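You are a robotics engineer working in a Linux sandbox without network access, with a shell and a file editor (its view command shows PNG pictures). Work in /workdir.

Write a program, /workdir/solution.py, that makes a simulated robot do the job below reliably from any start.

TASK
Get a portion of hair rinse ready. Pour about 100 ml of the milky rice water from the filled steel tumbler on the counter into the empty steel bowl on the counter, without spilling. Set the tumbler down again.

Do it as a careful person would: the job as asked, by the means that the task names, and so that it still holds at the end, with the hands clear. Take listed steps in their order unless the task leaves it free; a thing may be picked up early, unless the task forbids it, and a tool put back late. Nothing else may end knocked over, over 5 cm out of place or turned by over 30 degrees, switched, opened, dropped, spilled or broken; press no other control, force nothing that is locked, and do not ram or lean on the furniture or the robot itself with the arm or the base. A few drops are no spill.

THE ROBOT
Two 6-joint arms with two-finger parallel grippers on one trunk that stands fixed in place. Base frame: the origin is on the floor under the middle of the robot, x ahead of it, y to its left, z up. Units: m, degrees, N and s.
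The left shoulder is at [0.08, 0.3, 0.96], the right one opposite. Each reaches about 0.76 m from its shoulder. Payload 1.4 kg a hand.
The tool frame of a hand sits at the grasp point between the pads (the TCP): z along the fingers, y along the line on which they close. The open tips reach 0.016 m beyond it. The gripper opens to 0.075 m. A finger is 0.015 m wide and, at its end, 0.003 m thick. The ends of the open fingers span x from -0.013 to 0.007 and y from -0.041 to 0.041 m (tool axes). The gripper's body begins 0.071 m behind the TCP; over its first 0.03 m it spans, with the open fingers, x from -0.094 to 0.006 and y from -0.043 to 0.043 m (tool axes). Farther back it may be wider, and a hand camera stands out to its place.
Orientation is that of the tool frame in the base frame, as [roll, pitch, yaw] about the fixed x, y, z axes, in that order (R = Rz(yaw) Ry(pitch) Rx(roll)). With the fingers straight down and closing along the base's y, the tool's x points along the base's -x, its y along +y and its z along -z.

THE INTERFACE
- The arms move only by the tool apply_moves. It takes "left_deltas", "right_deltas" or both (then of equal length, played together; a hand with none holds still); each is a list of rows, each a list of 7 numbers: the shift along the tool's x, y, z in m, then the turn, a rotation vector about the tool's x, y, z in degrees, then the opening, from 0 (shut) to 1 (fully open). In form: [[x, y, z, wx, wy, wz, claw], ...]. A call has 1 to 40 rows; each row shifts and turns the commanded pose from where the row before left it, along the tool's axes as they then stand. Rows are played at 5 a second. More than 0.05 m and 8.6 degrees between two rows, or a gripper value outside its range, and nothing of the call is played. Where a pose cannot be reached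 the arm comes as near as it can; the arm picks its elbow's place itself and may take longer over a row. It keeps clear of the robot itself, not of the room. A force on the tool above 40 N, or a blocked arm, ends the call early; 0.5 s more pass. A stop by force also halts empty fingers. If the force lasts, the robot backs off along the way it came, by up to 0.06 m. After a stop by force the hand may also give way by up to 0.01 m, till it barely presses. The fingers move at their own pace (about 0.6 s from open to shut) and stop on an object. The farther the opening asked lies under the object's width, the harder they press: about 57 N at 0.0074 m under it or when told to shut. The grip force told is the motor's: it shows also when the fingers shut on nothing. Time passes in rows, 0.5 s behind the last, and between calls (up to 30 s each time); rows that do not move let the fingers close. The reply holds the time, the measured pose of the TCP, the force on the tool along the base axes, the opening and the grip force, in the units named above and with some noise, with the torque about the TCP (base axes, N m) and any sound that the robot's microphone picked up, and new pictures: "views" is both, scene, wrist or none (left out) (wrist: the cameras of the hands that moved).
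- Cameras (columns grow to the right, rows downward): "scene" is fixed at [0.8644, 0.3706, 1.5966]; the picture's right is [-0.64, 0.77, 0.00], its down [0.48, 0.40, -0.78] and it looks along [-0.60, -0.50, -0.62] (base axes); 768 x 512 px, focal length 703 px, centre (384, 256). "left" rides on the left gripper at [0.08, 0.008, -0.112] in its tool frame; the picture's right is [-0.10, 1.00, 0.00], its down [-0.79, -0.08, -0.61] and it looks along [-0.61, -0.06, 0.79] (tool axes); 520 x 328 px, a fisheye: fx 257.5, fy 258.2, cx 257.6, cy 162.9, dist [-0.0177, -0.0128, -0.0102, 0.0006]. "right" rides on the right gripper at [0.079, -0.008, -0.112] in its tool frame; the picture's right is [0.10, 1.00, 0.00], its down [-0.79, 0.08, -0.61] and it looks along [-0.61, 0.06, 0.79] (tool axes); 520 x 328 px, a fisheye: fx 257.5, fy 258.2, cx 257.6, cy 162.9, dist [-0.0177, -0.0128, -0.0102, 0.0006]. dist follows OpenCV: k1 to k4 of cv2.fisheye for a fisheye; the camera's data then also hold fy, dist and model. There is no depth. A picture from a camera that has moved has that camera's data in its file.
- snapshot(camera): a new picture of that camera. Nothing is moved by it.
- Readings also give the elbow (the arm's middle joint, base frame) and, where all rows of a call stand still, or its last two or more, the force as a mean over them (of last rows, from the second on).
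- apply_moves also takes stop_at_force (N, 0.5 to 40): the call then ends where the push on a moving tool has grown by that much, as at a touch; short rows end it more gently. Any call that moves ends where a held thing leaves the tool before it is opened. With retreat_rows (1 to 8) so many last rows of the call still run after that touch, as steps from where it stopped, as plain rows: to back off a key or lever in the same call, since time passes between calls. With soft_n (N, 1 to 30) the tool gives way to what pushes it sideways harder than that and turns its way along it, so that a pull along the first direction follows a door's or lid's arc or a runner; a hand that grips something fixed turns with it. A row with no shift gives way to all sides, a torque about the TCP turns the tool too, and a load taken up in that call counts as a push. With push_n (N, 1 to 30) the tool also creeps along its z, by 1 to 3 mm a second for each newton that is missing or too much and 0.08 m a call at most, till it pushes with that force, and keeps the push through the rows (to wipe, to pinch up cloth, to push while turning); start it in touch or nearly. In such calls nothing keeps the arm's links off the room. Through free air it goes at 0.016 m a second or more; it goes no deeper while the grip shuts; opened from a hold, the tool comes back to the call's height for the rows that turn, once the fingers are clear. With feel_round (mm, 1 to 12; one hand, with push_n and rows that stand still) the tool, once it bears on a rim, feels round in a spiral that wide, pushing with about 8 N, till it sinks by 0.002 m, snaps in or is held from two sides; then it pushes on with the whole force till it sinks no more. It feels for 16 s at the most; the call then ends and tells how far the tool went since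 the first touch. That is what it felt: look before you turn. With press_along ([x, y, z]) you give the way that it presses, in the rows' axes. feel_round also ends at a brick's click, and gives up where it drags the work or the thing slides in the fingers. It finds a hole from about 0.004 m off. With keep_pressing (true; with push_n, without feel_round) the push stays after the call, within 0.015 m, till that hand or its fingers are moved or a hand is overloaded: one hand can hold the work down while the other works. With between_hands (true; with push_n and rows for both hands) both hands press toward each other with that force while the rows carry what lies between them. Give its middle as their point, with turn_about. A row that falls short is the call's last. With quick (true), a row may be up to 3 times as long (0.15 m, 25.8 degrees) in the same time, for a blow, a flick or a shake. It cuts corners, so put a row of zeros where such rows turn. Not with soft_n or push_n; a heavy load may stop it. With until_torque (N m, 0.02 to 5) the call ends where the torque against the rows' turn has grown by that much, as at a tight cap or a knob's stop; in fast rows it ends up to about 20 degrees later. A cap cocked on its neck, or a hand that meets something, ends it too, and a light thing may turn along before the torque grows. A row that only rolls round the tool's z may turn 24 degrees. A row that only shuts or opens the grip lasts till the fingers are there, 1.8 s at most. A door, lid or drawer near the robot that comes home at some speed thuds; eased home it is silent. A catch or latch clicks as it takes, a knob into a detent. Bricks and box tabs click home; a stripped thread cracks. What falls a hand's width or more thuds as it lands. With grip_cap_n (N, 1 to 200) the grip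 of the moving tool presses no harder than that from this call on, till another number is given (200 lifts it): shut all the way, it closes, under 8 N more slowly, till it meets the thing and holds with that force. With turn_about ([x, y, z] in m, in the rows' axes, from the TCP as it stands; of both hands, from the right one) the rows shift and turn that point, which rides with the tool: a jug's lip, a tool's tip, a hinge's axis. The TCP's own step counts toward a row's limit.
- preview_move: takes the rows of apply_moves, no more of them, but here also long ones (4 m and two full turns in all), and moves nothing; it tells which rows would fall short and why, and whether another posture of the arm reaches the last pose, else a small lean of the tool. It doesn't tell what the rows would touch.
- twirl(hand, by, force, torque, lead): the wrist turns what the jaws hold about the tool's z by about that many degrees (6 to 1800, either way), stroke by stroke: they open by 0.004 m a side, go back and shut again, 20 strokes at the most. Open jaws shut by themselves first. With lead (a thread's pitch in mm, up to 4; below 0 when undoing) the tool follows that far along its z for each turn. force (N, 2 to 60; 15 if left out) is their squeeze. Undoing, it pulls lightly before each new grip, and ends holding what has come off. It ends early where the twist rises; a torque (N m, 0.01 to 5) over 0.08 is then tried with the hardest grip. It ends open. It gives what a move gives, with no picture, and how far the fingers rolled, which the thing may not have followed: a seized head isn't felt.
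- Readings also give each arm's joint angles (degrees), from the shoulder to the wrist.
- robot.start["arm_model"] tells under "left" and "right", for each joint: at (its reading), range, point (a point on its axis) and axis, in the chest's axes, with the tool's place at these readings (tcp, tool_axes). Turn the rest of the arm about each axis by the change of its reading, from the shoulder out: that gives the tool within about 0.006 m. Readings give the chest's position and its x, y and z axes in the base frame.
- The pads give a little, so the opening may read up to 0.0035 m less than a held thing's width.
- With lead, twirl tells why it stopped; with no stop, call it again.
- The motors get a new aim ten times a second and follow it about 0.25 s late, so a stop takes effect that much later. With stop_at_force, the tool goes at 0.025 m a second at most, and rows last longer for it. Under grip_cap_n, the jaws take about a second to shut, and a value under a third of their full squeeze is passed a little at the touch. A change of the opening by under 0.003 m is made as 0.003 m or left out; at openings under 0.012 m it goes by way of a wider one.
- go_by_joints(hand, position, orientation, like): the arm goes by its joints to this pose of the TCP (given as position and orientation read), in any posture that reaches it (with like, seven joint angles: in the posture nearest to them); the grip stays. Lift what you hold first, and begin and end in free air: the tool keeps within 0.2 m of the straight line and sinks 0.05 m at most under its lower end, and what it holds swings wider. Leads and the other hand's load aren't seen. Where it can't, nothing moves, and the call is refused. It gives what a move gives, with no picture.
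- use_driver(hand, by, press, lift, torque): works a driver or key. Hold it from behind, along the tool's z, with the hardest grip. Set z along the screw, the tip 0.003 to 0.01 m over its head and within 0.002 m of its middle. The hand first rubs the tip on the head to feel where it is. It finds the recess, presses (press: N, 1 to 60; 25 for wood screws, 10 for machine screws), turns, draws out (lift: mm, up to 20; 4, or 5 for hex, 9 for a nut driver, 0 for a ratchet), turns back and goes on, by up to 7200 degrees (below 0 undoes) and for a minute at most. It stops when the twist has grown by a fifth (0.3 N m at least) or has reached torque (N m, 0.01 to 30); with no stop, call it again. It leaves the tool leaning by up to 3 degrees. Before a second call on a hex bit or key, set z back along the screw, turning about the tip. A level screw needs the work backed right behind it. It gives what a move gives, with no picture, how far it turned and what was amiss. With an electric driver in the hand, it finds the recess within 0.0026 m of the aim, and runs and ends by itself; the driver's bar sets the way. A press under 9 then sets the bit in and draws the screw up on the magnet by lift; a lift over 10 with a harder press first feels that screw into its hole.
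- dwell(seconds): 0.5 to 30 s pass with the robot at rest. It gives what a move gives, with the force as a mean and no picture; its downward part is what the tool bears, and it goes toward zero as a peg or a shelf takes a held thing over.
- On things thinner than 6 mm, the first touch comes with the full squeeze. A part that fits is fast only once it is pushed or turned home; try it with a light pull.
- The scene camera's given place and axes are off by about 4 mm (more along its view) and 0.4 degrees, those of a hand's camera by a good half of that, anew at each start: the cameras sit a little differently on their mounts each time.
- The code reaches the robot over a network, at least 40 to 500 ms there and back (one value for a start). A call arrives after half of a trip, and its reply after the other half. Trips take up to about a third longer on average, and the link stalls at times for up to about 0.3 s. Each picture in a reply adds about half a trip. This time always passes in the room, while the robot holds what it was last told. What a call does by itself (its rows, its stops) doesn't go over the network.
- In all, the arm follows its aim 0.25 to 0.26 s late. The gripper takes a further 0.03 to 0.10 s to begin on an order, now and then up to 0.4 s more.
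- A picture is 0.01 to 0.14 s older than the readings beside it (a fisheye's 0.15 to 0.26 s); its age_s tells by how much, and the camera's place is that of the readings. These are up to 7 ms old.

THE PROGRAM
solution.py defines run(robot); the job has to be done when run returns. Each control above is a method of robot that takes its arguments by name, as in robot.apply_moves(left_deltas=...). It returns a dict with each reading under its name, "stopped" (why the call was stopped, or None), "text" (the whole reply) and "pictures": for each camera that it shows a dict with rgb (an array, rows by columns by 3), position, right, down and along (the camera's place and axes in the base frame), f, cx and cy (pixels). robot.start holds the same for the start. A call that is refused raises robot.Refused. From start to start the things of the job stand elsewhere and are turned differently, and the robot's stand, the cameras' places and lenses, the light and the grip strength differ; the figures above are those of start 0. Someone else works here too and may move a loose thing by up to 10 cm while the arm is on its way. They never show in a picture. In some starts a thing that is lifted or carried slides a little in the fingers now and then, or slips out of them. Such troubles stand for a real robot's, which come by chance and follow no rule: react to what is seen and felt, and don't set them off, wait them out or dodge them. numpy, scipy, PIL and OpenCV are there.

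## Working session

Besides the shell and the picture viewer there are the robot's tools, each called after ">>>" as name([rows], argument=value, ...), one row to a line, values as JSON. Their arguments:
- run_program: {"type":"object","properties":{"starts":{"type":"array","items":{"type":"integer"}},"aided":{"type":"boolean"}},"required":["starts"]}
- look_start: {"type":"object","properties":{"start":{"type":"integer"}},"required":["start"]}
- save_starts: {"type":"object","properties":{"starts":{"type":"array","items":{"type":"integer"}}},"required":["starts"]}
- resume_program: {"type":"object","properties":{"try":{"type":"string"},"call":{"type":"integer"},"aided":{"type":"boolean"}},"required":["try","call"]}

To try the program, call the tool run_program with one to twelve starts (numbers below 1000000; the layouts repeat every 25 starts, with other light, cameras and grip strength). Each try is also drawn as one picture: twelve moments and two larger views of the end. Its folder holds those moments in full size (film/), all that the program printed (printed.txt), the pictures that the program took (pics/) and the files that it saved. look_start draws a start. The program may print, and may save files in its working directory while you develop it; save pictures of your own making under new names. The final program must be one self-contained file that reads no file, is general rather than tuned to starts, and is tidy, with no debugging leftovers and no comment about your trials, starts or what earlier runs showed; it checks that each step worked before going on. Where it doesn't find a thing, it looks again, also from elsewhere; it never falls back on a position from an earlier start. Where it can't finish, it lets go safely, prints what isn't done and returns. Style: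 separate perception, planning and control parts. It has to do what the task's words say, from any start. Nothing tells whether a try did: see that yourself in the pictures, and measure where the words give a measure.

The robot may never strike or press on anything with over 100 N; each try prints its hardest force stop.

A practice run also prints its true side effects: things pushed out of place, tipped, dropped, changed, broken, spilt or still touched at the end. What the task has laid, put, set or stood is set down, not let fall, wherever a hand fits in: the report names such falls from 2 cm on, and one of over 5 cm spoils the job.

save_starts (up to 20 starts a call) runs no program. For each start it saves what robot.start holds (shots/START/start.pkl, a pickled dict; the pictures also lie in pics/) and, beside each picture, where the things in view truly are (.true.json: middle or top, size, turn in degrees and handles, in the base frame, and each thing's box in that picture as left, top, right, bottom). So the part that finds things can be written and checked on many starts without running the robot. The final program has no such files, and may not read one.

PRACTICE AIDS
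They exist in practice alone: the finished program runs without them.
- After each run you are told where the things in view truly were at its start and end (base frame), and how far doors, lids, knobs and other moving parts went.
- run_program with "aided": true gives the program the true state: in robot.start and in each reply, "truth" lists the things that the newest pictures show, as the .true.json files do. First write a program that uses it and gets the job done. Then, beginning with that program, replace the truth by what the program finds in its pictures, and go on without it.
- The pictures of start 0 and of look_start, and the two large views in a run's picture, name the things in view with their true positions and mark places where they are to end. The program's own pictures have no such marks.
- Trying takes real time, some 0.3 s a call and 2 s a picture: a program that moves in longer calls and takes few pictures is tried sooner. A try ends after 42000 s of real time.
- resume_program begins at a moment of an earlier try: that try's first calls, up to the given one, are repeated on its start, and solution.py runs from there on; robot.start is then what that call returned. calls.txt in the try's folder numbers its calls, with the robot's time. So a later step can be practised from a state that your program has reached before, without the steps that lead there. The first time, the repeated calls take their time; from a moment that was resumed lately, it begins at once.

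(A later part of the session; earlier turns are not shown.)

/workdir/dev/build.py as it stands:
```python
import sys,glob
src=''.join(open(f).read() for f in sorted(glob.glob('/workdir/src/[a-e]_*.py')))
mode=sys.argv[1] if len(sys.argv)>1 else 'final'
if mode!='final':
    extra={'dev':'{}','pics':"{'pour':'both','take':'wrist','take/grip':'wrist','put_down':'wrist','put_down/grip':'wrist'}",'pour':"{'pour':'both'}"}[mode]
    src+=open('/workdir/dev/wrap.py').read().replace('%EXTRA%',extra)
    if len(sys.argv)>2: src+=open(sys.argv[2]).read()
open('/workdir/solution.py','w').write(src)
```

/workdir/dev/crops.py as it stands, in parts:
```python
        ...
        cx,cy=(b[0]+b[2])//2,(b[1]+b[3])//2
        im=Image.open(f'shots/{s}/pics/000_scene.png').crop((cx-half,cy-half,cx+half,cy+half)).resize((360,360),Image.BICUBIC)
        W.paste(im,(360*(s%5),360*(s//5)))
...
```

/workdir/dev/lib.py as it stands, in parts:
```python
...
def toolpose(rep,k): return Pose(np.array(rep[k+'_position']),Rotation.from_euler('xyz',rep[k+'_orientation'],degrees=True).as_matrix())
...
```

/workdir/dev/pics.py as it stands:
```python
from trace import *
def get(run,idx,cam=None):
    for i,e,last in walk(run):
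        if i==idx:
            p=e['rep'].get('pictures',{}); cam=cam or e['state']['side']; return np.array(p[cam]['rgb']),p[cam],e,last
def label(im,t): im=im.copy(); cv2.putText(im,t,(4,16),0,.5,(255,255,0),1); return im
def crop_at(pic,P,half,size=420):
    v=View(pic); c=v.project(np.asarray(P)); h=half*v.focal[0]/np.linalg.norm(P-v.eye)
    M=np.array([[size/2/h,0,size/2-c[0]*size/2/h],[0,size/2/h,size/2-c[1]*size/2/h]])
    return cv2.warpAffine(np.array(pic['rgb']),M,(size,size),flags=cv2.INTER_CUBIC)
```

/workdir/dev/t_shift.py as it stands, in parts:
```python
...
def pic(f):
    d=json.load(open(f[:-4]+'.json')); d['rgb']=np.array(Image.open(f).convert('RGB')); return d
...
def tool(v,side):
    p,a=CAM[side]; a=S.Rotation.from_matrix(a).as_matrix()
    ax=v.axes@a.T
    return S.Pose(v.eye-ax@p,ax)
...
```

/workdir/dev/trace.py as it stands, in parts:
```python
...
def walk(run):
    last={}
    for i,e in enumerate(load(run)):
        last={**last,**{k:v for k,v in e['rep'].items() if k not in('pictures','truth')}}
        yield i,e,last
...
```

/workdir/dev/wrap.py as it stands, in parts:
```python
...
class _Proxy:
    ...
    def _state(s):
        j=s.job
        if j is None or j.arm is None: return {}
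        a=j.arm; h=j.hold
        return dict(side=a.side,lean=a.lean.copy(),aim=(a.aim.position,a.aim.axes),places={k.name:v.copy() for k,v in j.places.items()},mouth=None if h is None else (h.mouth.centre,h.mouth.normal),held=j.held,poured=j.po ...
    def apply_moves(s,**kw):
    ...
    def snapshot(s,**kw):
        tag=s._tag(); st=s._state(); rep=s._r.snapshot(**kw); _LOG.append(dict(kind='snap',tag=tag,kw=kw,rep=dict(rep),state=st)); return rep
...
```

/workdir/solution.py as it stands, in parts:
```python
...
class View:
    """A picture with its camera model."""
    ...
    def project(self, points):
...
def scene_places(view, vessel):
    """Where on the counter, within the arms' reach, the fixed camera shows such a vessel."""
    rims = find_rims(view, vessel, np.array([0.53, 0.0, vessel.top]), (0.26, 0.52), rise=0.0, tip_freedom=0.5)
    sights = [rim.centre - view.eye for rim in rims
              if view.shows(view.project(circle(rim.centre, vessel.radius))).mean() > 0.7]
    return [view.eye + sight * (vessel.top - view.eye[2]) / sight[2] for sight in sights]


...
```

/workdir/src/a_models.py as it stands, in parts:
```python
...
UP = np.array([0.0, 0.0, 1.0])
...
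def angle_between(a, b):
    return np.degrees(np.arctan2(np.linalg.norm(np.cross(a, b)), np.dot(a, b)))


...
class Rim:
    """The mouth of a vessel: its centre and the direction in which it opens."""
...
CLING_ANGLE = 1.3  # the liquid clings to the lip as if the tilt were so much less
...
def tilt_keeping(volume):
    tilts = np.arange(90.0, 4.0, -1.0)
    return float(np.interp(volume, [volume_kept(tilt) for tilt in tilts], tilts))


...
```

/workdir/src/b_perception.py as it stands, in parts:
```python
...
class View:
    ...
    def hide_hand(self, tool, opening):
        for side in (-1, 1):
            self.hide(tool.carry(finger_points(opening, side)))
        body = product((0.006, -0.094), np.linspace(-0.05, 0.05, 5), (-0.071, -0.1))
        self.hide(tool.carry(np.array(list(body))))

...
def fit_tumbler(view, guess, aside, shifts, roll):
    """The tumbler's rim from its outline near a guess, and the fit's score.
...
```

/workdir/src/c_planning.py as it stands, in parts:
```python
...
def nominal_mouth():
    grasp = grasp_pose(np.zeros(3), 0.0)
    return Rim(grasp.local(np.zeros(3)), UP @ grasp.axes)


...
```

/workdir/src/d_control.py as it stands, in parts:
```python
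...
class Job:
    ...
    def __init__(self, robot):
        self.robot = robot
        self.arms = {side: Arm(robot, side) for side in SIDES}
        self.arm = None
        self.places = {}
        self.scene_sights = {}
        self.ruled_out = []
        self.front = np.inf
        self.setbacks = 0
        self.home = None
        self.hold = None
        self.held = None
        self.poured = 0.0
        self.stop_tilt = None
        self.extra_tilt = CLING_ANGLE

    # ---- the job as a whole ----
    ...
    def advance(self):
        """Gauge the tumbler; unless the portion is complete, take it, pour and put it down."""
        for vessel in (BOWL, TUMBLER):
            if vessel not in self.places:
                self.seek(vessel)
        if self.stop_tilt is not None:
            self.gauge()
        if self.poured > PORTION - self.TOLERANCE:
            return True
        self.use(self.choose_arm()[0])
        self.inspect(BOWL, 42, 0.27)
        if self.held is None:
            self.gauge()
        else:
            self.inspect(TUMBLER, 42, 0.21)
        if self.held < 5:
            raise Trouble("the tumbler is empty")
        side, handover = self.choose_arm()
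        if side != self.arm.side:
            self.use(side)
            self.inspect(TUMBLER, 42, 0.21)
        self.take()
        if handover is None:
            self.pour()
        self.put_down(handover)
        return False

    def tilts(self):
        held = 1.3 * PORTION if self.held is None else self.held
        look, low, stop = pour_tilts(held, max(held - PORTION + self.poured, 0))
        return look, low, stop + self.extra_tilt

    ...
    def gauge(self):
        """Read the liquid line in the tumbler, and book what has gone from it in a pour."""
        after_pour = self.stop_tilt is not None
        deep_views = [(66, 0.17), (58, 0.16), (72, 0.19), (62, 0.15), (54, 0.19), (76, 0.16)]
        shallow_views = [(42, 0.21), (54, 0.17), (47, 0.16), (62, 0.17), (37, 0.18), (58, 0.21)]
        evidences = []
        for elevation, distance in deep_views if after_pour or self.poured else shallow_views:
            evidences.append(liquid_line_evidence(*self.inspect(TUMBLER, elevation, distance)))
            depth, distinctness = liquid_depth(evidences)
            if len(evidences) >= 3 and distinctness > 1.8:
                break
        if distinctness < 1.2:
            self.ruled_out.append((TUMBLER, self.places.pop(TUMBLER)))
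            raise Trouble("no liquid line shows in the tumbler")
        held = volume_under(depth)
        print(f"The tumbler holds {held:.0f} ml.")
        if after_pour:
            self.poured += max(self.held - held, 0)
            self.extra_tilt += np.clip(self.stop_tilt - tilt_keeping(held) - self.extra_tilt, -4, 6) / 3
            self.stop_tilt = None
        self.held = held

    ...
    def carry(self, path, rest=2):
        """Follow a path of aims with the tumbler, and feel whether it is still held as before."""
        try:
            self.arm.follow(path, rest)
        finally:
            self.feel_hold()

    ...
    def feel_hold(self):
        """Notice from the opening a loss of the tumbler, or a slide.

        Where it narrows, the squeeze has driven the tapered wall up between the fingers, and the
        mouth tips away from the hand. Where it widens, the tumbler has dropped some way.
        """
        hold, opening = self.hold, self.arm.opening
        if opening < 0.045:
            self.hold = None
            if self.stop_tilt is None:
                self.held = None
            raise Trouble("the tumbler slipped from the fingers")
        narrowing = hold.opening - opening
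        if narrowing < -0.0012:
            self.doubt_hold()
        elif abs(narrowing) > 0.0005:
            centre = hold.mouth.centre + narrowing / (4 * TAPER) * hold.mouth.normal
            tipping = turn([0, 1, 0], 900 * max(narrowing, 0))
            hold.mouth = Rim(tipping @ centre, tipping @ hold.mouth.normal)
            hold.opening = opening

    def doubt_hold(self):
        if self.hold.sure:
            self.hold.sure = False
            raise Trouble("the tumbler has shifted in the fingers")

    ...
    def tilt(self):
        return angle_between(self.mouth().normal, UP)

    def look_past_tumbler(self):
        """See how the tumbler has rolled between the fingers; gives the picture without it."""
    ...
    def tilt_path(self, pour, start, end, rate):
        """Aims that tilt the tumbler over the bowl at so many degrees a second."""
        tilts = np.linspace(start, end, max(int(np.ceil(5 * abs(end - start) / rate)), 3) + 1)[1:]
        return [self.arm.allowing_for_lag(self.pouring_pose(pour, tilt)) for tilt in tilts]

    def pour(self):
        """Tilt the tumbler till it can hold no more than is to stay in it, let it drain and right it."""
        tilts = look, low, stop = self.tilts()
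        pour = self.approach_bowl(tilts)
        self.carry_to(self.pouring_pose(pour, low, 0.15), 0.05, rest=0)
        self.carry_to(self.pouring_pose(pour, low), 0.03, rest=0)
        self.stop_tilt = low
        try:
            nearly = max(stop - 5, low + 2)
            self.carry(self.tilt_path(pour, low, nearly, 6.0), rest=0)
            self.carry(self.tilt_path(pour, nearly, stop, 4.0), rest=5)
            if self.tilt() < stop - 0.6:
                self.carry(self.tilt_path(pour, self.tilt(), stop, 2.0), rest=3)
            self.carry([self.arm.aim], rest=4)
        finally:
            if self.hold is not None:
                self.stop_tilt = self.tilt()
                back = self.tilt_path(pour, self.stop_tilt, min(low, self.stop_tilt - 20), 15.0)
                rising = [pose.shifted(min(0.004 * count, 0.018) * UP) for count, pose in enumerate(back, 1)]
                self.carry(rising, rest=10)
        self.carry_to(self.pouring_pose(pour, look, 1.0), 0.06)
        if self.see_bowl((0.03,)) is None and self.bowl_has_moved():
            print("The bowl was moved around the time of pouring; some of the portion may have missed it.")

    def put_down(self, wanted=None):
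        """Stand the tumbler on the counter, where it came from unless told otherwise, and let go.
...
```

View /workdir/dev/v.png

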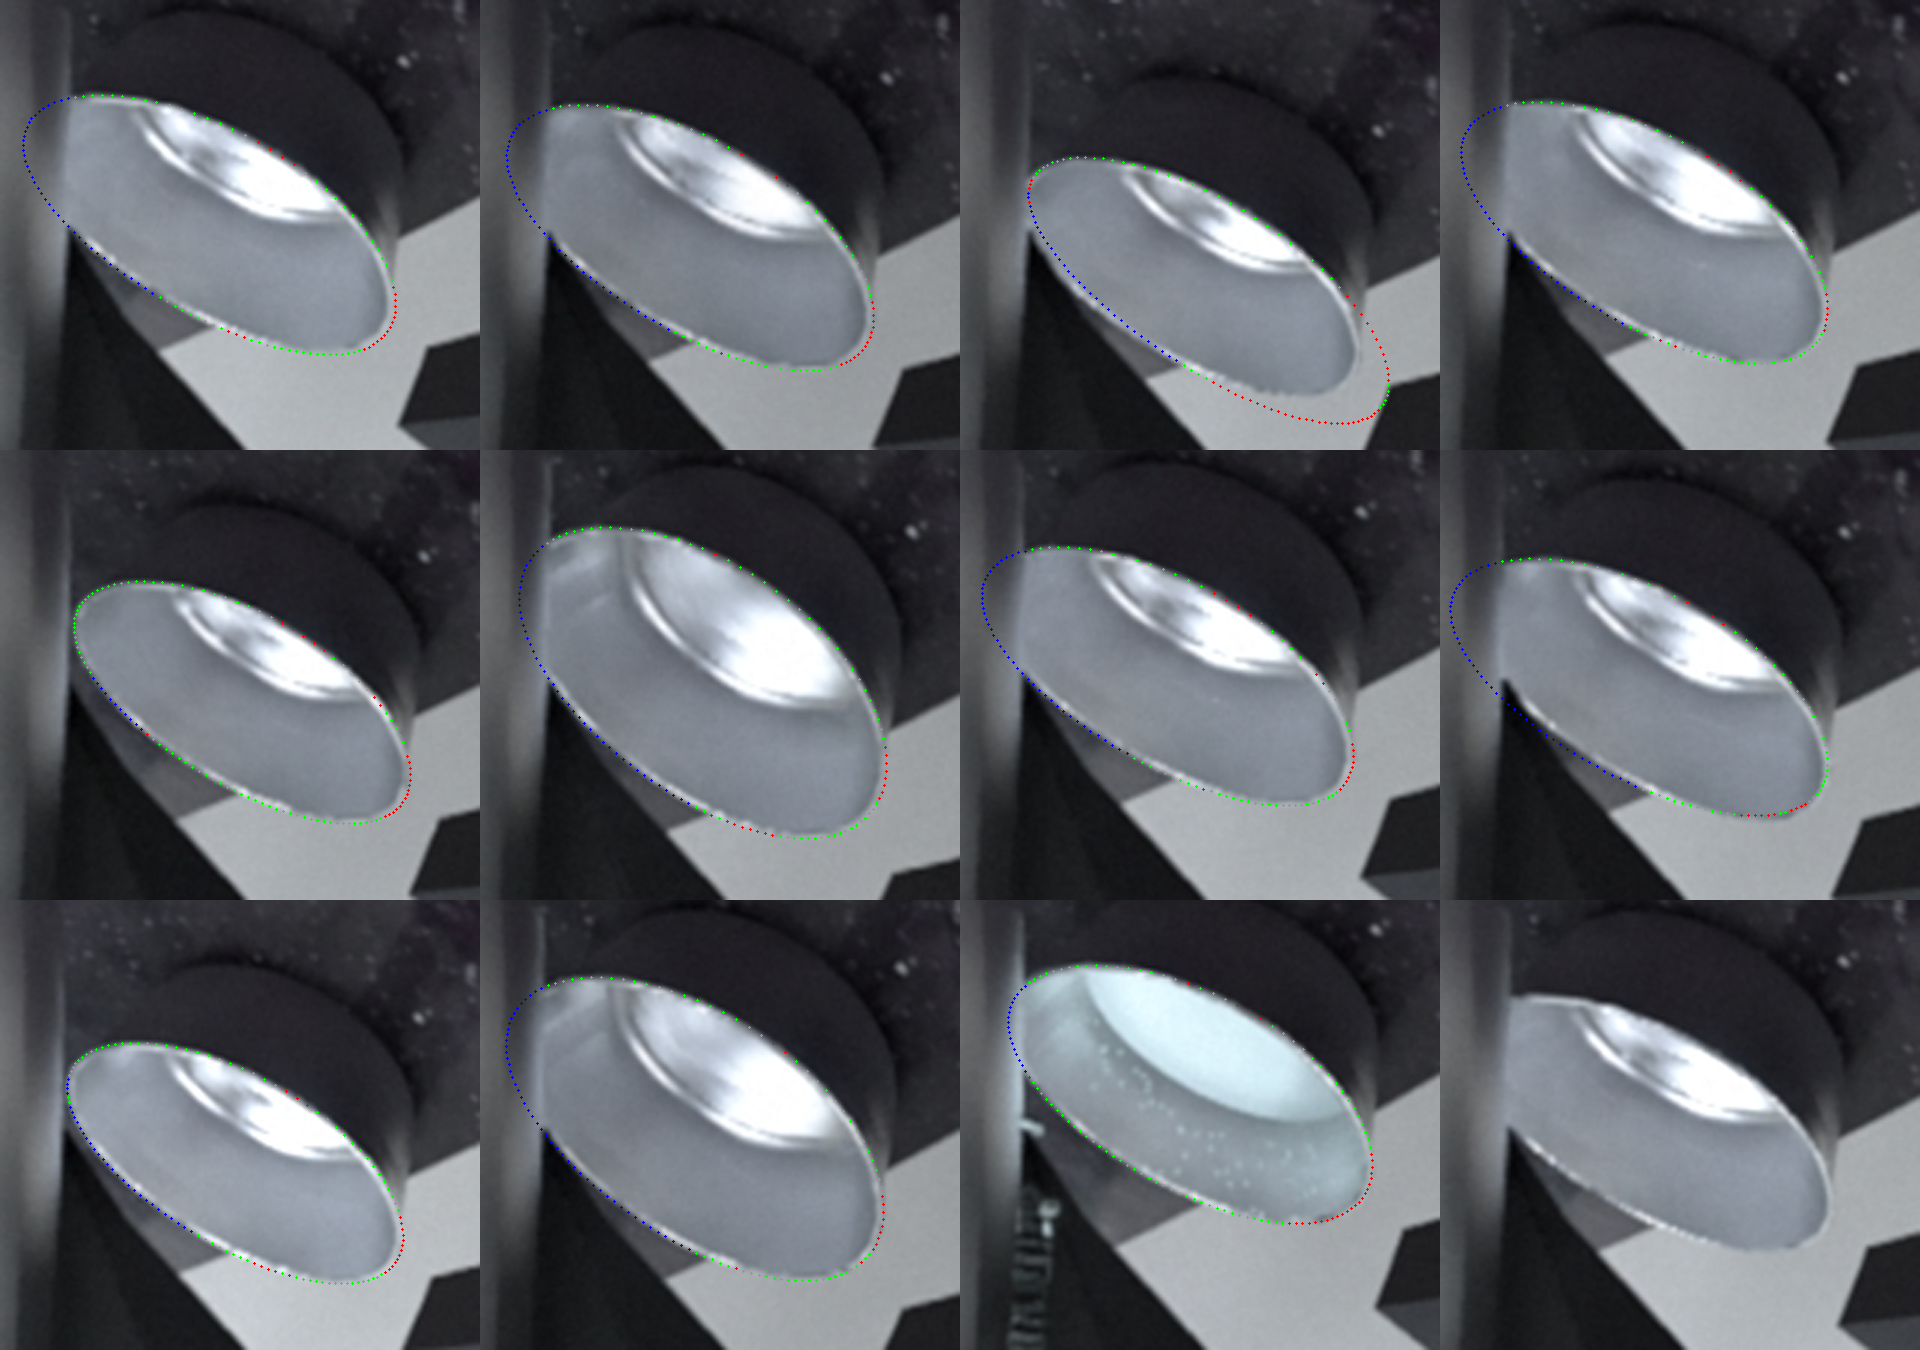

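View /workdir/runs/019_start412/film.png

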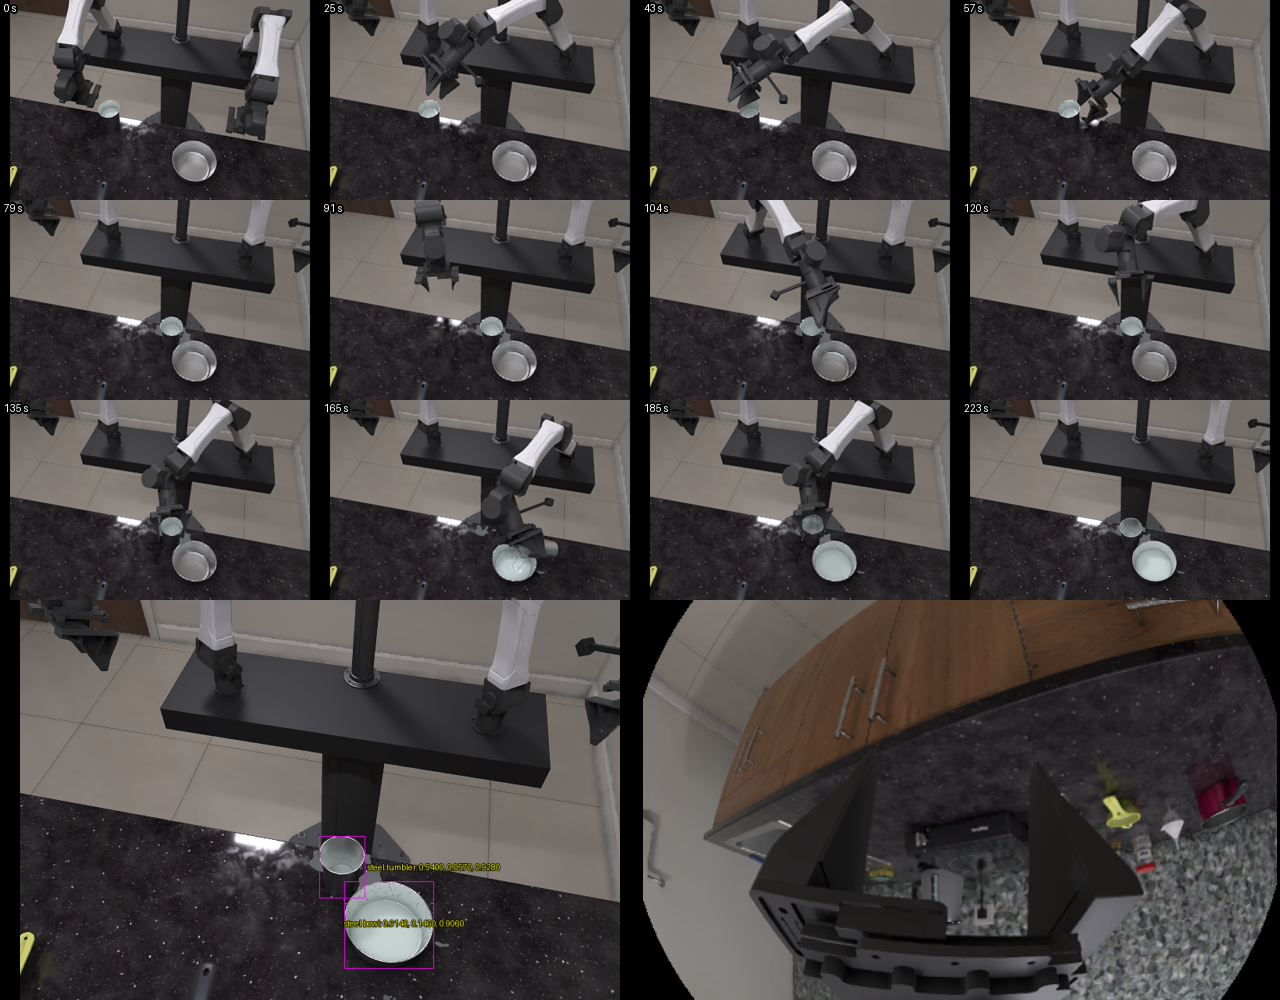

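View /workdir/runs/019_start405/film.png

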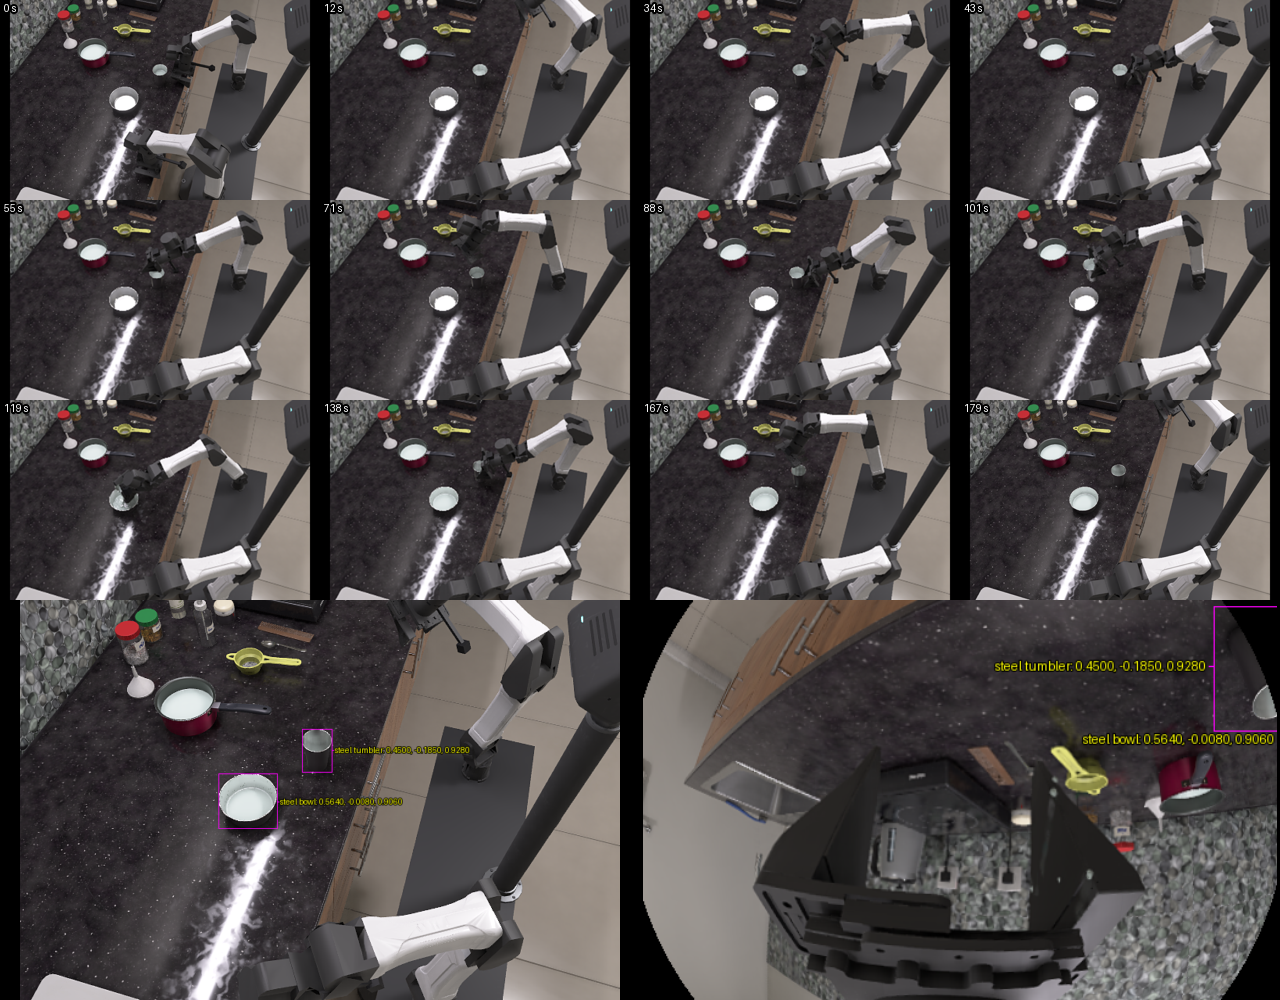

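View /workdir/runs/019_start410/film.png

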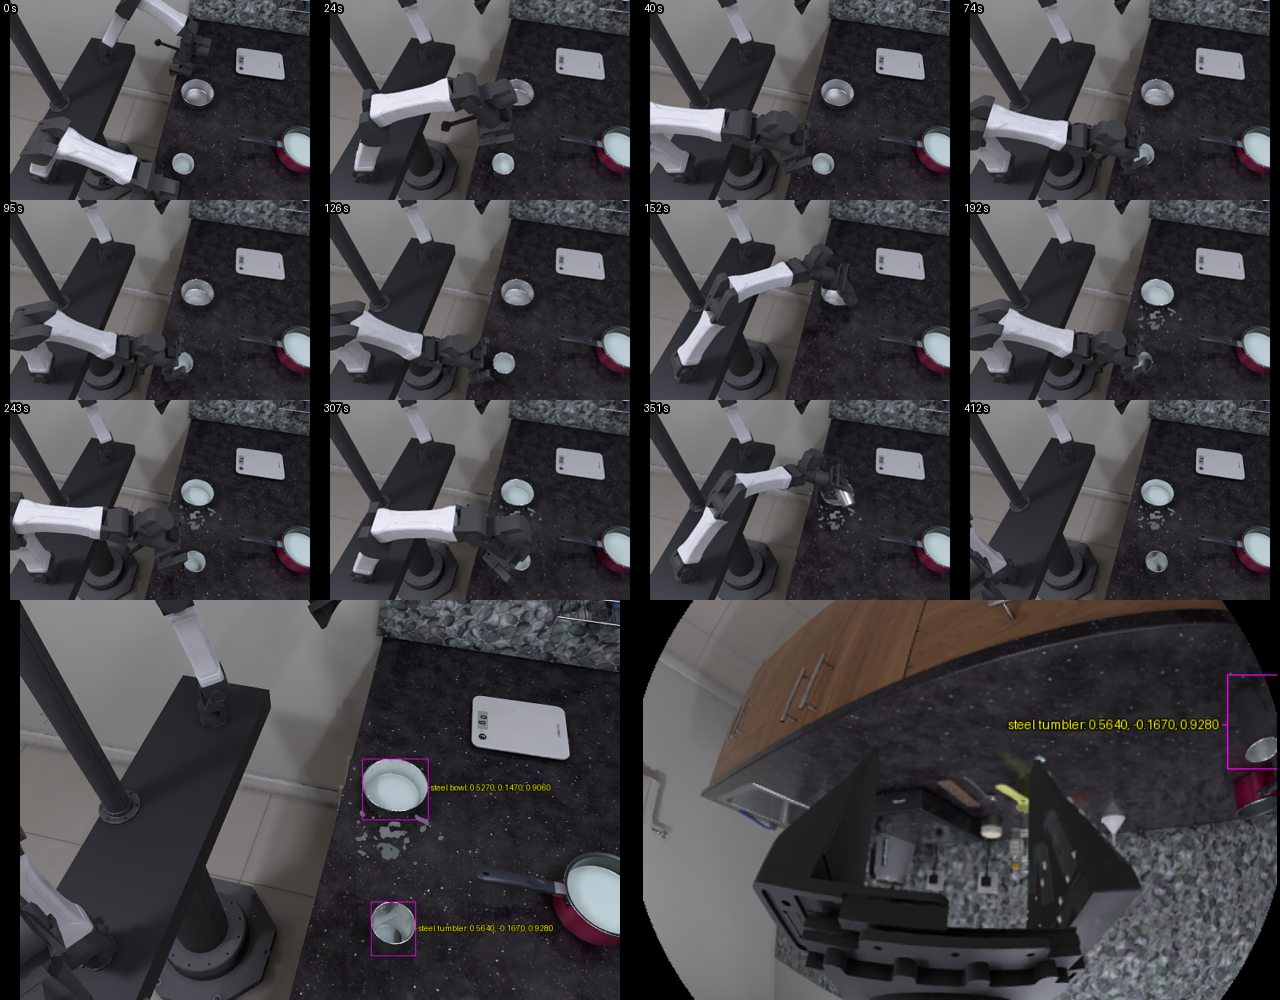

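```bash
cd /workdir; sed -n 60,84p runs/019_start410/calls.txt | tr '\n' ';'; cp solution.py dev/final_019.py; python3 -c "
import cv2;print(cv2.imread('runs/019_start410/film/11_412s.png').shape)"; ls runs/019_start410/pics/*.png | xargs -n1 basename | tr '\n' ' '
cat > dev/t_ends2.py <<'E'
import sys; sys.path.insert(0,'/workdir/dev')
from t_shift import *
ims=[]
for d in sorted(glob.glob('/workdir/runs/'+sys.argv[1])):
    v=S.View(pic(d+'/pics/000_scene.png')); b=None
    for f in sorted(glob.glob(d+'/pics/*_scene.png')):
        r=S.scene_places(S.View(pic(f)),S.BOWL)
        if r: b=r[0]; break
    im=cv2.resize(cv2.imread(sorted(glob.glob(d+'/film/*'))[-1]),(768,512),interpolation=cv2.INTER_CUBIC)
    c,h=(np.array([384,256]),384) if b is None else (v.project(b-0.04*S.UP),0.24*v.focal[0]/np.linalg.norm(b-v.eye))
    k=190/h; o=cv2.warpAffine(im,np.array([[k,0,190-c[0]*k],[0,k,150-c[1]*k]]),(380,300),flags=cv2.INTER_CUBIC)
    cv2.putText(o,d.split('start')[-1],(5,20),0,.7,(0,255,0),2); ims.append(o)
while len(ims)%4: ims.append(ims[0]*0)
cv2.imwrite('/workdir/dev/v.png',np.vstack([np.hstack(ims[i:i+4]) for i in range(0,len(ims),4)]))
E
python3 dev/t_ends2.py '019*'
```

```text
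60 130.3 s apply_moves;61 132.4 s apply_moves;62 134.7 s apply_moves;63 140.7 s apply_moves;64 144.0 s apply_moves;65 144.2 s snapshot;66 147.8 s apply_moves;67 148.0 s snapshot;68 151.8 s apply_moves;69 153.3 s apply_moves;70 158.9 s apply_moves;71 162.0 s apply_moves;72 163.7 s apply_moves;73 168.6 s apply_moves;74 171.9 s apply_moves;75 172.2 s snapshot;76 178.1 s apply_moves;77 179.4 s apply_moves;78 181.3 s apply_moves;79 182.7 s apply_moves;80 184.0 s apply_moves;81 185.3 s apply_moves;82 186.6 s apply_moves;83 187.9 s apply_moves;84 189.2 s apply_moves;(400, 640, 3)
000_left.png 000_right.png 000_scene.png 009_right.png 011_right.png 015_right.png 017_right.png 020_right.png 021_scene.png 023_right.png 035_right.png 064_right.png 067_right.png 069_right.png 070_scene.png 072_right.png 084_right.png 086_right.png 097_right.png 119_right.png 121_right.png 123_right.png 127_right.png 129_right.png 132_right.png 134_right.png 135_scene.png 137_right.png 147_right.png 168_right.png 171_right.png 173_right.png 174_scene.png 176_right.png 186_right.png 188_right.png 197_right.png 213_right.png 215_right.png 218_right.png 
```

View /workdir/dev/v.png

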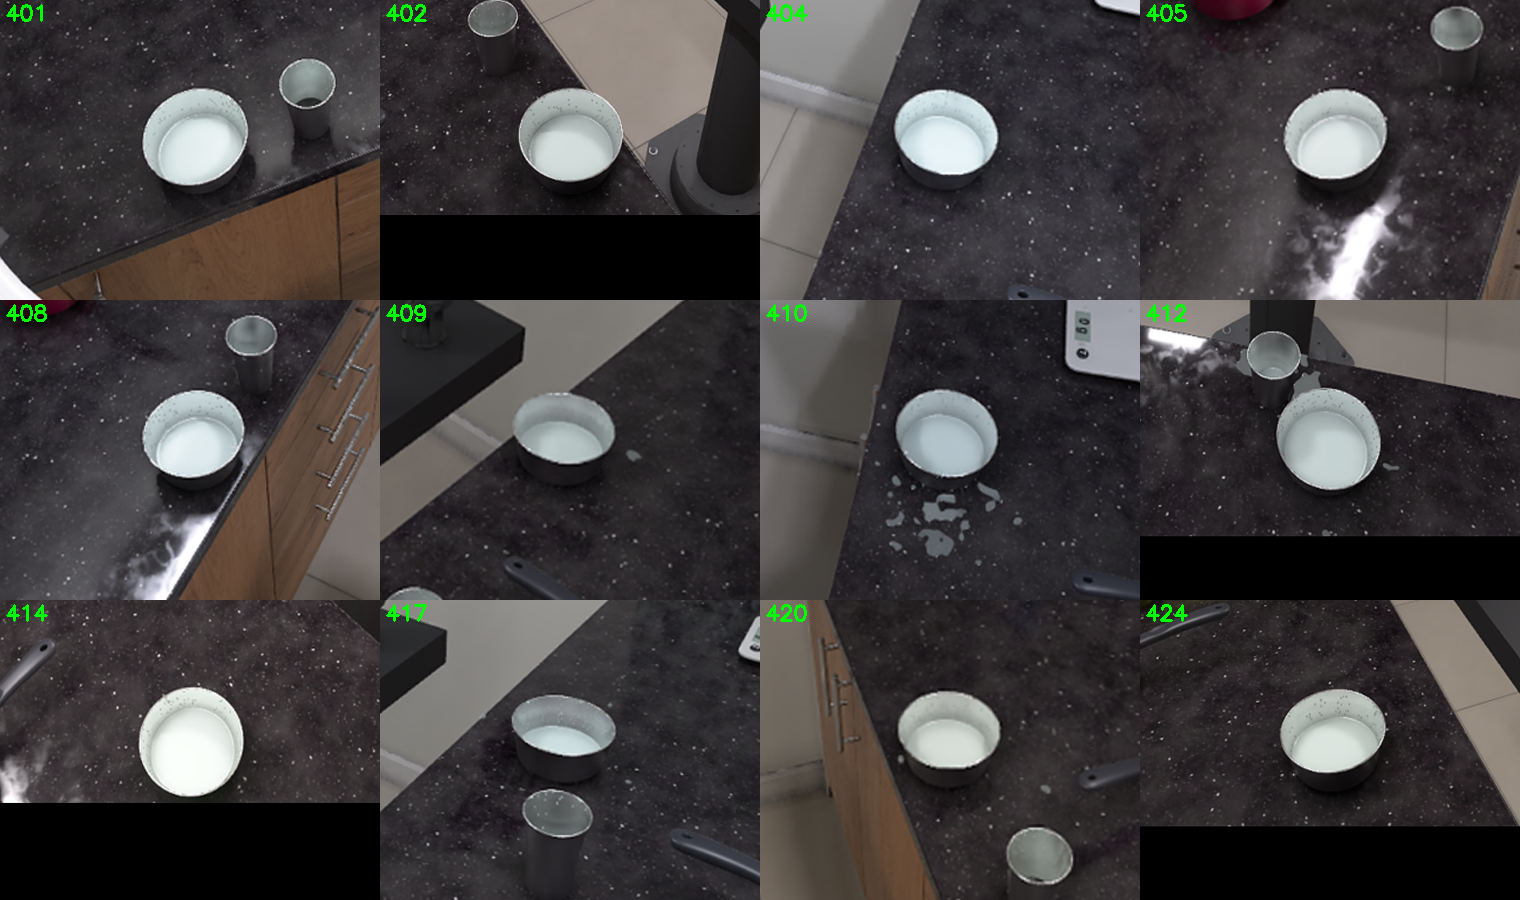

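```bash
cd /workdir; cat > solution.py <<'E'
def run(robot):
    s = robot.start
    print(s["time_s"], s["right_position"], s["right_orientation"], s["right_width"], s["right_grip_force"])
    r = robot.snapshot(camera="right")
    q = robot.snapshot(camera="scene")
    print([(t["centre"], t.get("tilt")) for t in r.get("truth", []) + q.get("truth", []) if "tumbler" in t["name"]])
E
```

```text
(no output)
```

>>> resume_program(try="019_start410", call=69, aided=true)

```text
start 410: the program ran to its end; ended at 154 s after 2 calls; force stops 0; side effects: none; picture: runs/020_start410/film.png
truly, at the start (base frame, m): steel tumbler middle [0.523, -0.184, 0.928], turned 29.0 degrees; steel bowl middle [0.527, 0.147, 0.906], turned 87.0 degrees; kitchen scale tare button middle [0.706, 0.357, 0.899], slid to -0.0 (shut 0.0, open 0.002); top drawer unit drawer middle [0.652, -0.425, 0.755], slid to 0.0 (shut 0.0, open 0.475); second drawer unit drawer middle [0.652, -0.425, 0.605], slid to 0.0 (shut 0.0, open 0.475); kitchen scale middle [0.79, 0.415, 0.889], turned -88.0 degrees; left pot cupboard door middle [0.454, 0.449, 0.475], turned to 0.0 degrees (shut 0.0, open 94.0)
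truly, at the end (base frame, m): steel tumbler middle [0.557, 0.118, 0.985], turned 84.0 degrees; steel bowl middle [0.527, 0.147, 0.906], turned 87.0 degrees; kitchen scale tare button middle [0.706, 0.357, 0.899], slid to -0.0 (shut 0.0, open 0.002); saucepan middle [0.853, -0.023, 0.922], turned -175.0 degrees; kitchen scale middle [0.79, 0.415, 0.889], turned -88.0 degrees
truly, parts that move: kitchen scale tare button slides from 0 (shut) to 2 (open) mm: -0 at the start, -0 to -0 on the way, -0 at the end; top drawer unit drawer slides from 0 (shut) to 475 (open) mm: 0 at the start, 0 to 0 on the way, 0 at the end; second drawer unit drawer slides from 0 (shut) to 475 (open) mm: 0 at the start, 0 to 0 on the way, 0 at the end; left pot cupboard door turns from 0 (shut) to 94 (open) degrees: 0 at the start, 0 to 0 on the way, 0 at the end
153.3 [0.5532, 0.1137, 0.9953] [-133.8, 34.9, -90.0] 0.0648 58.5
[([0.557, 0.118, 0.985], 35), ([0.557, 0.118, 0.985], 35)]
```

>>> resume_program(try="019_start410", call=70, aided=true)

```text
start 410: the program ran to its end; ended at 160 s after 2 calls; force stops 0; side effects: tumbler tipped; picture: runs/021_start410/film.png
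truly, at the start (base frame, m): steel tumbler middle [0.523, -0.184, 0.928], turned 29.0 degrees; steel bowl middle [0.527, 0.147, 0.906], turned 87.0 degrees; kitchen scale tare button middle [0.706, 0.357, 0.899], slid to -0.0 (shut 0.0, open 0.002); top drawer unit drawer middle [0.652, -0.425, 0.755], slid to 0.0 (shut 0.0, open 0.475); second drawer unit drawer middle [0.652, -0.425, 0.605], slid to 0.0 (shut 0.0, open 0.475); kitchen scale middle [0.79, 0.415, 0.889], turned -88.0 degrees; left pot cupboard door middle [0.454, 0.449, 0.475], turned to 0.0 degrees (shut 0.0, open 94.0)
truly, at the end (base frame, m): steel tumbler middle [0.574, 0.096, 0.975], turned 77.0 degrees; steel bowl middle [0.527, 0.147, 0.906], turned 87.0 degrees; kitchen scale tare button middle [0.706, 0.357, 0.899], slid to -0.0 (shut 0.0, open 0.002); saucepan middle [0.853, -0.023, 0.922], turned -175.0 degrees; kitchen scale middle [0.79, 0.415, 0.889], turned -88.0 degrees
truly, parts that move: kitchen scale tare button slides from 0 (shut) to 2 (open) mm: -0 at the start, -0 to -0 on the way, -0 at the end; top drawer unit drawer slides from 0 (shut) to 475 (open) mm: 0 at the start, 0 to 0 on the way, 0 at the end; second drawer unit drawer slides from 0 (shut) to 475 (open) mm: 0 at the start, 0 to 0 on the way, 0 at the end; left pot cupboard door turns from 0 (shut) to 94 (open) degrees: 0 at the start, 0 to 0 on the way, 0 at the end
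158.9 [0.5673, 0.0985, 0.9808] [-117.8, 12.0, -83.4] 0.0648 58.3
[([0.574, 0.096, 0.975], 58), ([0.574, 0.096, 0.975], 58)]
```

>>> resume_program(try="019_start410", call=72, aided=true)

```text
start 410: the program ran to its end; ended at 164 s after 2 calls; force stops 0; side effects: tumbler tipped; picture: runs/022_start410/film.png
truly, at the start (base frame, m): steel tumbler middle [0.523, -0.184, 0.928], turned 29.0 degrees; steel bowl middle [0.527, 0.147, 0.906], turned 87.0 degrees; kitchen scale tare button middle [0.706, 0.357, 0.899], slid to -0.0 (shut 0.0, open 0.002); top drawer unit drawer middle [0.652, -0.425, 0.755], slid to 0.0 (shut 0.0, open 0.475); second drawer unit drawer middle [0.652, -0.425, 0.605], slid to 0.0 (shut 0.0, open 0.475); kitchen scale middle [0.79, 0.415, 0.889], turned -88.0 degrees; left pot cupboard door middle [0.454, 0.449, 0.475], turned to 0.0 degrees (shut 0.0, open 94.0)
truly, at the end (base frame, m): steel tumbler middle [0.573, 0.093, 0.974], turned 75.0 degrees; steel bowl middle [0.527, 0.147, 0.906], turned 87.0 degrees; kitchen scale tare button middle [0.706, 0.357, 0.899], slid to -0.0 (shut 0.0, open 0.002); saucepan middle [0.853, -0.023, 0.922], turned -175.0 degrees; kitchen scale middle [0.79, 0.415, 0.889], turned -88.0 degrees
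truly, parts that move: kitchen scale tare button slides from 0 (shut) to 2 (open) mm: -0 at the start, -0 to -0 on the way, -0 at the end; top drawer unit drawer slides from 0 (shut) to 475 (open) mm: 0 at the start, 0 to 0 on the way, 0 at the end; second drawer unit drawer slides from 0 (shut) to 475 (open) mm: 0 at the start, 0 to 0 on the way, 0 at the end; left pot cupboard door turns from 0 (shut) to 94 (open) degrees: 0 at the start, 0 to 0 on the way, 0 at the end
163.7 [0.5656, 0.0971, 0.9786] [-115.4, 7.0, -82.5] 0.0648 58.0
[([0.573, 0.093, 0.974], 63), ([0.573, 0.093, 0.974], 63)]
```

```bash
cd /workdir; cp dev/final_019.py solution.py; ls -d runs/02*; python3 - <<'E'
import glob,cv2,numpy as np
top=[];bot=[]
for d in sorted(glob.glob('runs/02*410*')):
    r=sorted(glob.glob(d+'/pics/*_right.png'))[-1]; s=sorted(glob.glob(d+'/pics/*_scene.png'))[-1]
    a=cv2.imread(r)[:,110:470].copy(); cv2.putText(a,d[5:],(5,15),0,.5,(0,255,0),1); top.append(a)
    bot.append(cv2.resize(cv2.imread(s)[130:349,370:610],(360,328),interpolation=cv2.INTER_CUBIC))
top.append(cv2.imread('runs/019_start410/pics/086_right.png')[:,110:470]); bot.append(cv2.imread('runs/019_start410/pics/097_right.png')[:,110:470])
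cv2.imwrite('dev/v.png',np.vstack([np.hstack(top),np.hstack(bot)]))
E
```

```text
runs/020_start410
runs/021_start410
runs/022_start410
```

View /workdir/dev/v.png

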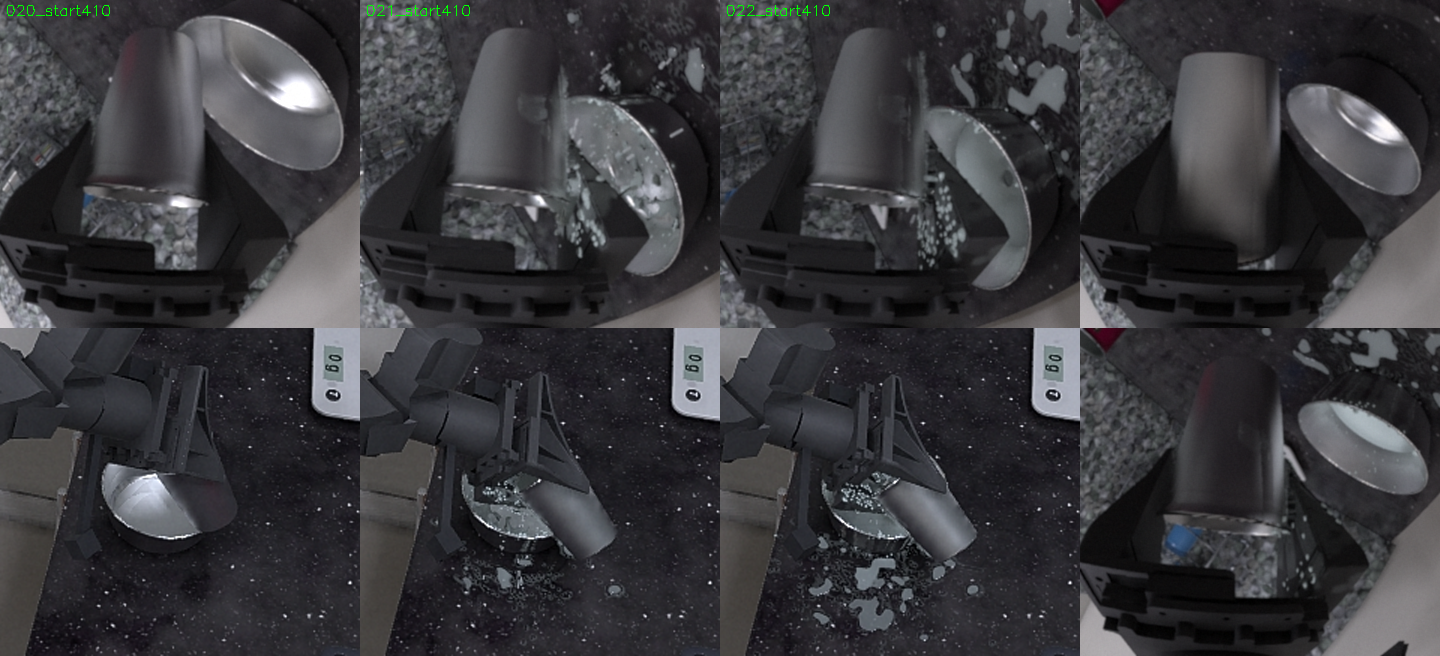

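```bash
cd /workdir; md5sum solution.py dev/final_019.py; python3 - <<'E'
p='src/d_control.py'; s=open(p).read()
def rep(a,b):
    global s
    assert s.count(a)==1,(s.count(a),a)
    s=s.replace(a,b)
rep('''        self.stop_tilt = None
        self.extra_tilt = CLING_ANGLE
''','''        self.full_pours = 0
        self.unbooked = False
''')
rep('''        if self.stop_tilt is not None:
            self.gauge()
''','''        if self.unbooked:
            self.gauge()
''')
rep('''    def tilts(self):
''','''    def tilts(self):
        """The tilts for the next pour; it goes a little farther for each top-up that has fallen short."""
''')
rep("return look, low, stop + self.extra_tilt","return look, low, stop + CLING_ANGLE + 1.5 * max(self.full_pours - 1, 0)")
rep('''        after_pour = self.stop_tilt is not None
''','')
rep("deep_views if after_pour or self.poured else","deep_views if self.unbooked or self.poured else")
rep('''        if after_pour:
            self.poured += max(self.held - held, 0)
            self.extra_tilt += np.clip(self.stop_tilt - tilt_keeping(held) - self.extra_tilt, -4, 6) / 3
            self.stop_tilt = None
''','''        if self.unbooked:
            self.poured += max(self.held - held, 0)
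            self.unbooked = False
''')
rep('''            if self.stop_tilt is None:
                self.held = None
''','''            if not self.unbooked:
                self.held = None
''')
rep('''        self.stop_tilt = low
        try:
''','''        self.unbooked = True
        try:
            self.look_past_tumbler()
''')
rep('''                self.stop_tilt = self.tilt()
                back = self.tilt_path(pour, self.stop_tilt, min(low, self.stop_tilt - 20), 15.0)
''','''                back = self.tilt_path(pour, self.tilt(), min(low, self.tilt() - 20), 15.0)
''')
rep('''some of the portion may have missed it.")
''','''some of the portion may have missed it.")
        self.full_pours += 1
''')
rep('''        """Tilt the tumbler till it can hold no more than is to stay in it, let it drain and right it."""
''','''        """Tilt the tumbler till it can hold no more than is to stay in it, let it drain and right it.

        A slide need not show in the opening, so the hold is looked at once more before any liquid runs.
        """
''')
open(p,'w').write(s)
p='dev/wrap.py'; s=open(p).read()
rep("stop_tilt=j.stop_tilt,extra=j.extra_tilt","unbooked=j.unbooked")
open(p,'w').write(s)
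E
python3 dev/build.py final; grep -n "stop_tilt\|extra_tilt\|after_pour" solution.py; awk 'length>120' solution.py | wc -l; python3 -c "import solution"
cd dev; cat > t_low.py <<'E'
from pics import *
import os
for d in sorted(glob.glob('/workdir/runs/0[01]*')):
    if not os.path.exists(d+'/log.pkl') or os.path.basename(d)<'008': continue
    run=os.path.basename(d); out=[]
    for i,e,l in walk(run):
        st=e.get('state'); ps=e['rep'].get('pictures') or {}
        if e['tag']!='pour' or not st or st.get('mouth') is None or st['side'] not in ps: continue
        k=st['side']; P=toolpose(l,k); v=View(ps[k]); v.hide_hand(P,l[k+'_width'])
        g=Rim(P.carry(st['mouth'][0]),P.axes@st['mouth'][1]); t=angle_between(st['lean']@g.normal,UP)
        if t<34: continue
        r,sc=fit_tumbler(v,g,P.axes[:,1],(0.006,0.003,0.008),4.0)
        out.append('%.0f°: %.2f %.1f° %+.0fmm'%(t,sc,angle_between(r.normal,g.normal),1e3*(r.centre-g.centre)@g.normal))
        if len(out)==3: break
    if out: print(run,' | '.join(out))
E
timeout 500 python3 t_low.py
cd /workdir; python3 - <<'E'
import sys; sys.path.insert(0,'dev')
from t_shift import *
f=sorted(glob.glob('runs/020_start410/pics/*_right.png'))[-1]
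v=S.View(pic(f)); t=tool(v,'right'); m=S.nominal_mouth(); g=S.Rim(t.carry(m.centre),t.axes@m.normal); v.hide_hand(t,0.0648)
r,sc=S.fit_tumbler(v,g,t.axes[:,1],(0.006,0.003,0.008),4.0)
print('slid hold of 410: score %.2f angle %.1f along %.1f mm'%(sc,S.angle_between(r.normal,g.normal),1e3*(r.centre-g.centre)@g.normal))
E
```

```text
9c724ab3eafad31718a505982d828058  solution.py
9c724ab3eafad31718a505982d828058  dev/final_019.py
0
008_start30 40°: 0.81 0.1° +1mm | 40°: 0.72 0.1° +0mm | 64°: 0.73 0.9° +0mm
008_start9 42°: 0.85 0.0° +1mm | 41°: 0.77 0.4° +1mm | 65°: 0.69 0.3° +0mm
010_start10 40°: 0.77 0.9° +0mm | 40°: 0.74 0.9° -0mm | 67°: 0.68 0.6° +0mm
010_start11 42°: 0.78 0.0° +1mm | 41°: 0.73 0.5° +1mm | 68°: 0.74 0.5° +1mm
010_start12 41°: 0.70 1.3° +3mm | 40°: 0.75 1.3° +4mm | 67°: 0.71 2.7° -2mm
010_start14 40°: 0.76 0.5° +7mm | 39°: 0.69 0.1° +6mm | 67°: 0.65 0.6° +6mm
010_start15 39°: 0.85 0.4° +4mm | 39°: 0.77 0.3° +4mm | 66°: 0.76 0.2° +4mm
010_start16 39°: 0.74 0.4° +1mm | 38°: 0.71 0.4° +1mm | 65°: 0.70 0.1° +1mm
010_start17 40°: 0.80 0.6° +2mm | 39°: 0.80 0.4° +2mm | 67°: 0.73 0.5° +2mm
010_start18 41°: 0.67 1.3° -4mm | 41°: 0.67 0.9° -4mm | 68°: 0.69 0.6° -4mm
010_start19 41°: 0.78 0.0° +0mm | 41°: 0.76 0.3° +0mm | 68°: 0.68 0.0° -1mm
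018_start307 41°: 0.82 0.1° +3mm | 41°: 0.78 1.3° +3mm | 68°: 0.72 0.2° +3mm
018_start311 40°: 0.84 0.4° +2mm | 40°: 0.81 0.3° +3mm | 67°: 0.77 0.1° +2mm
018_start324 39°: 0.73 0.0° +2mm | 39°: 0.70 0.4° +2mm | 65°: 0.67 0.4° +1mm
slid hold of 410: score 0.36 angle 1.9 along 4.4 mm
```

```bash
cd /workdir; cat > dev/x_alarm.py <<'E'

_look=Job.look_past_tumbler; _fired=[]
def _look2(self):
    view=_look(self)
    if _sys._getframe(1).f_code.co_name=='pour' and not _fired:
        _fired.append(1); print('(forced alarm)'); self.doubt_hold()
    return view
Job.look_past_tumbler=_look2
E
python3 dev/build.py dev dev/x_alarm.py; python3 -c "import solution"
```

```text
(no output)
```

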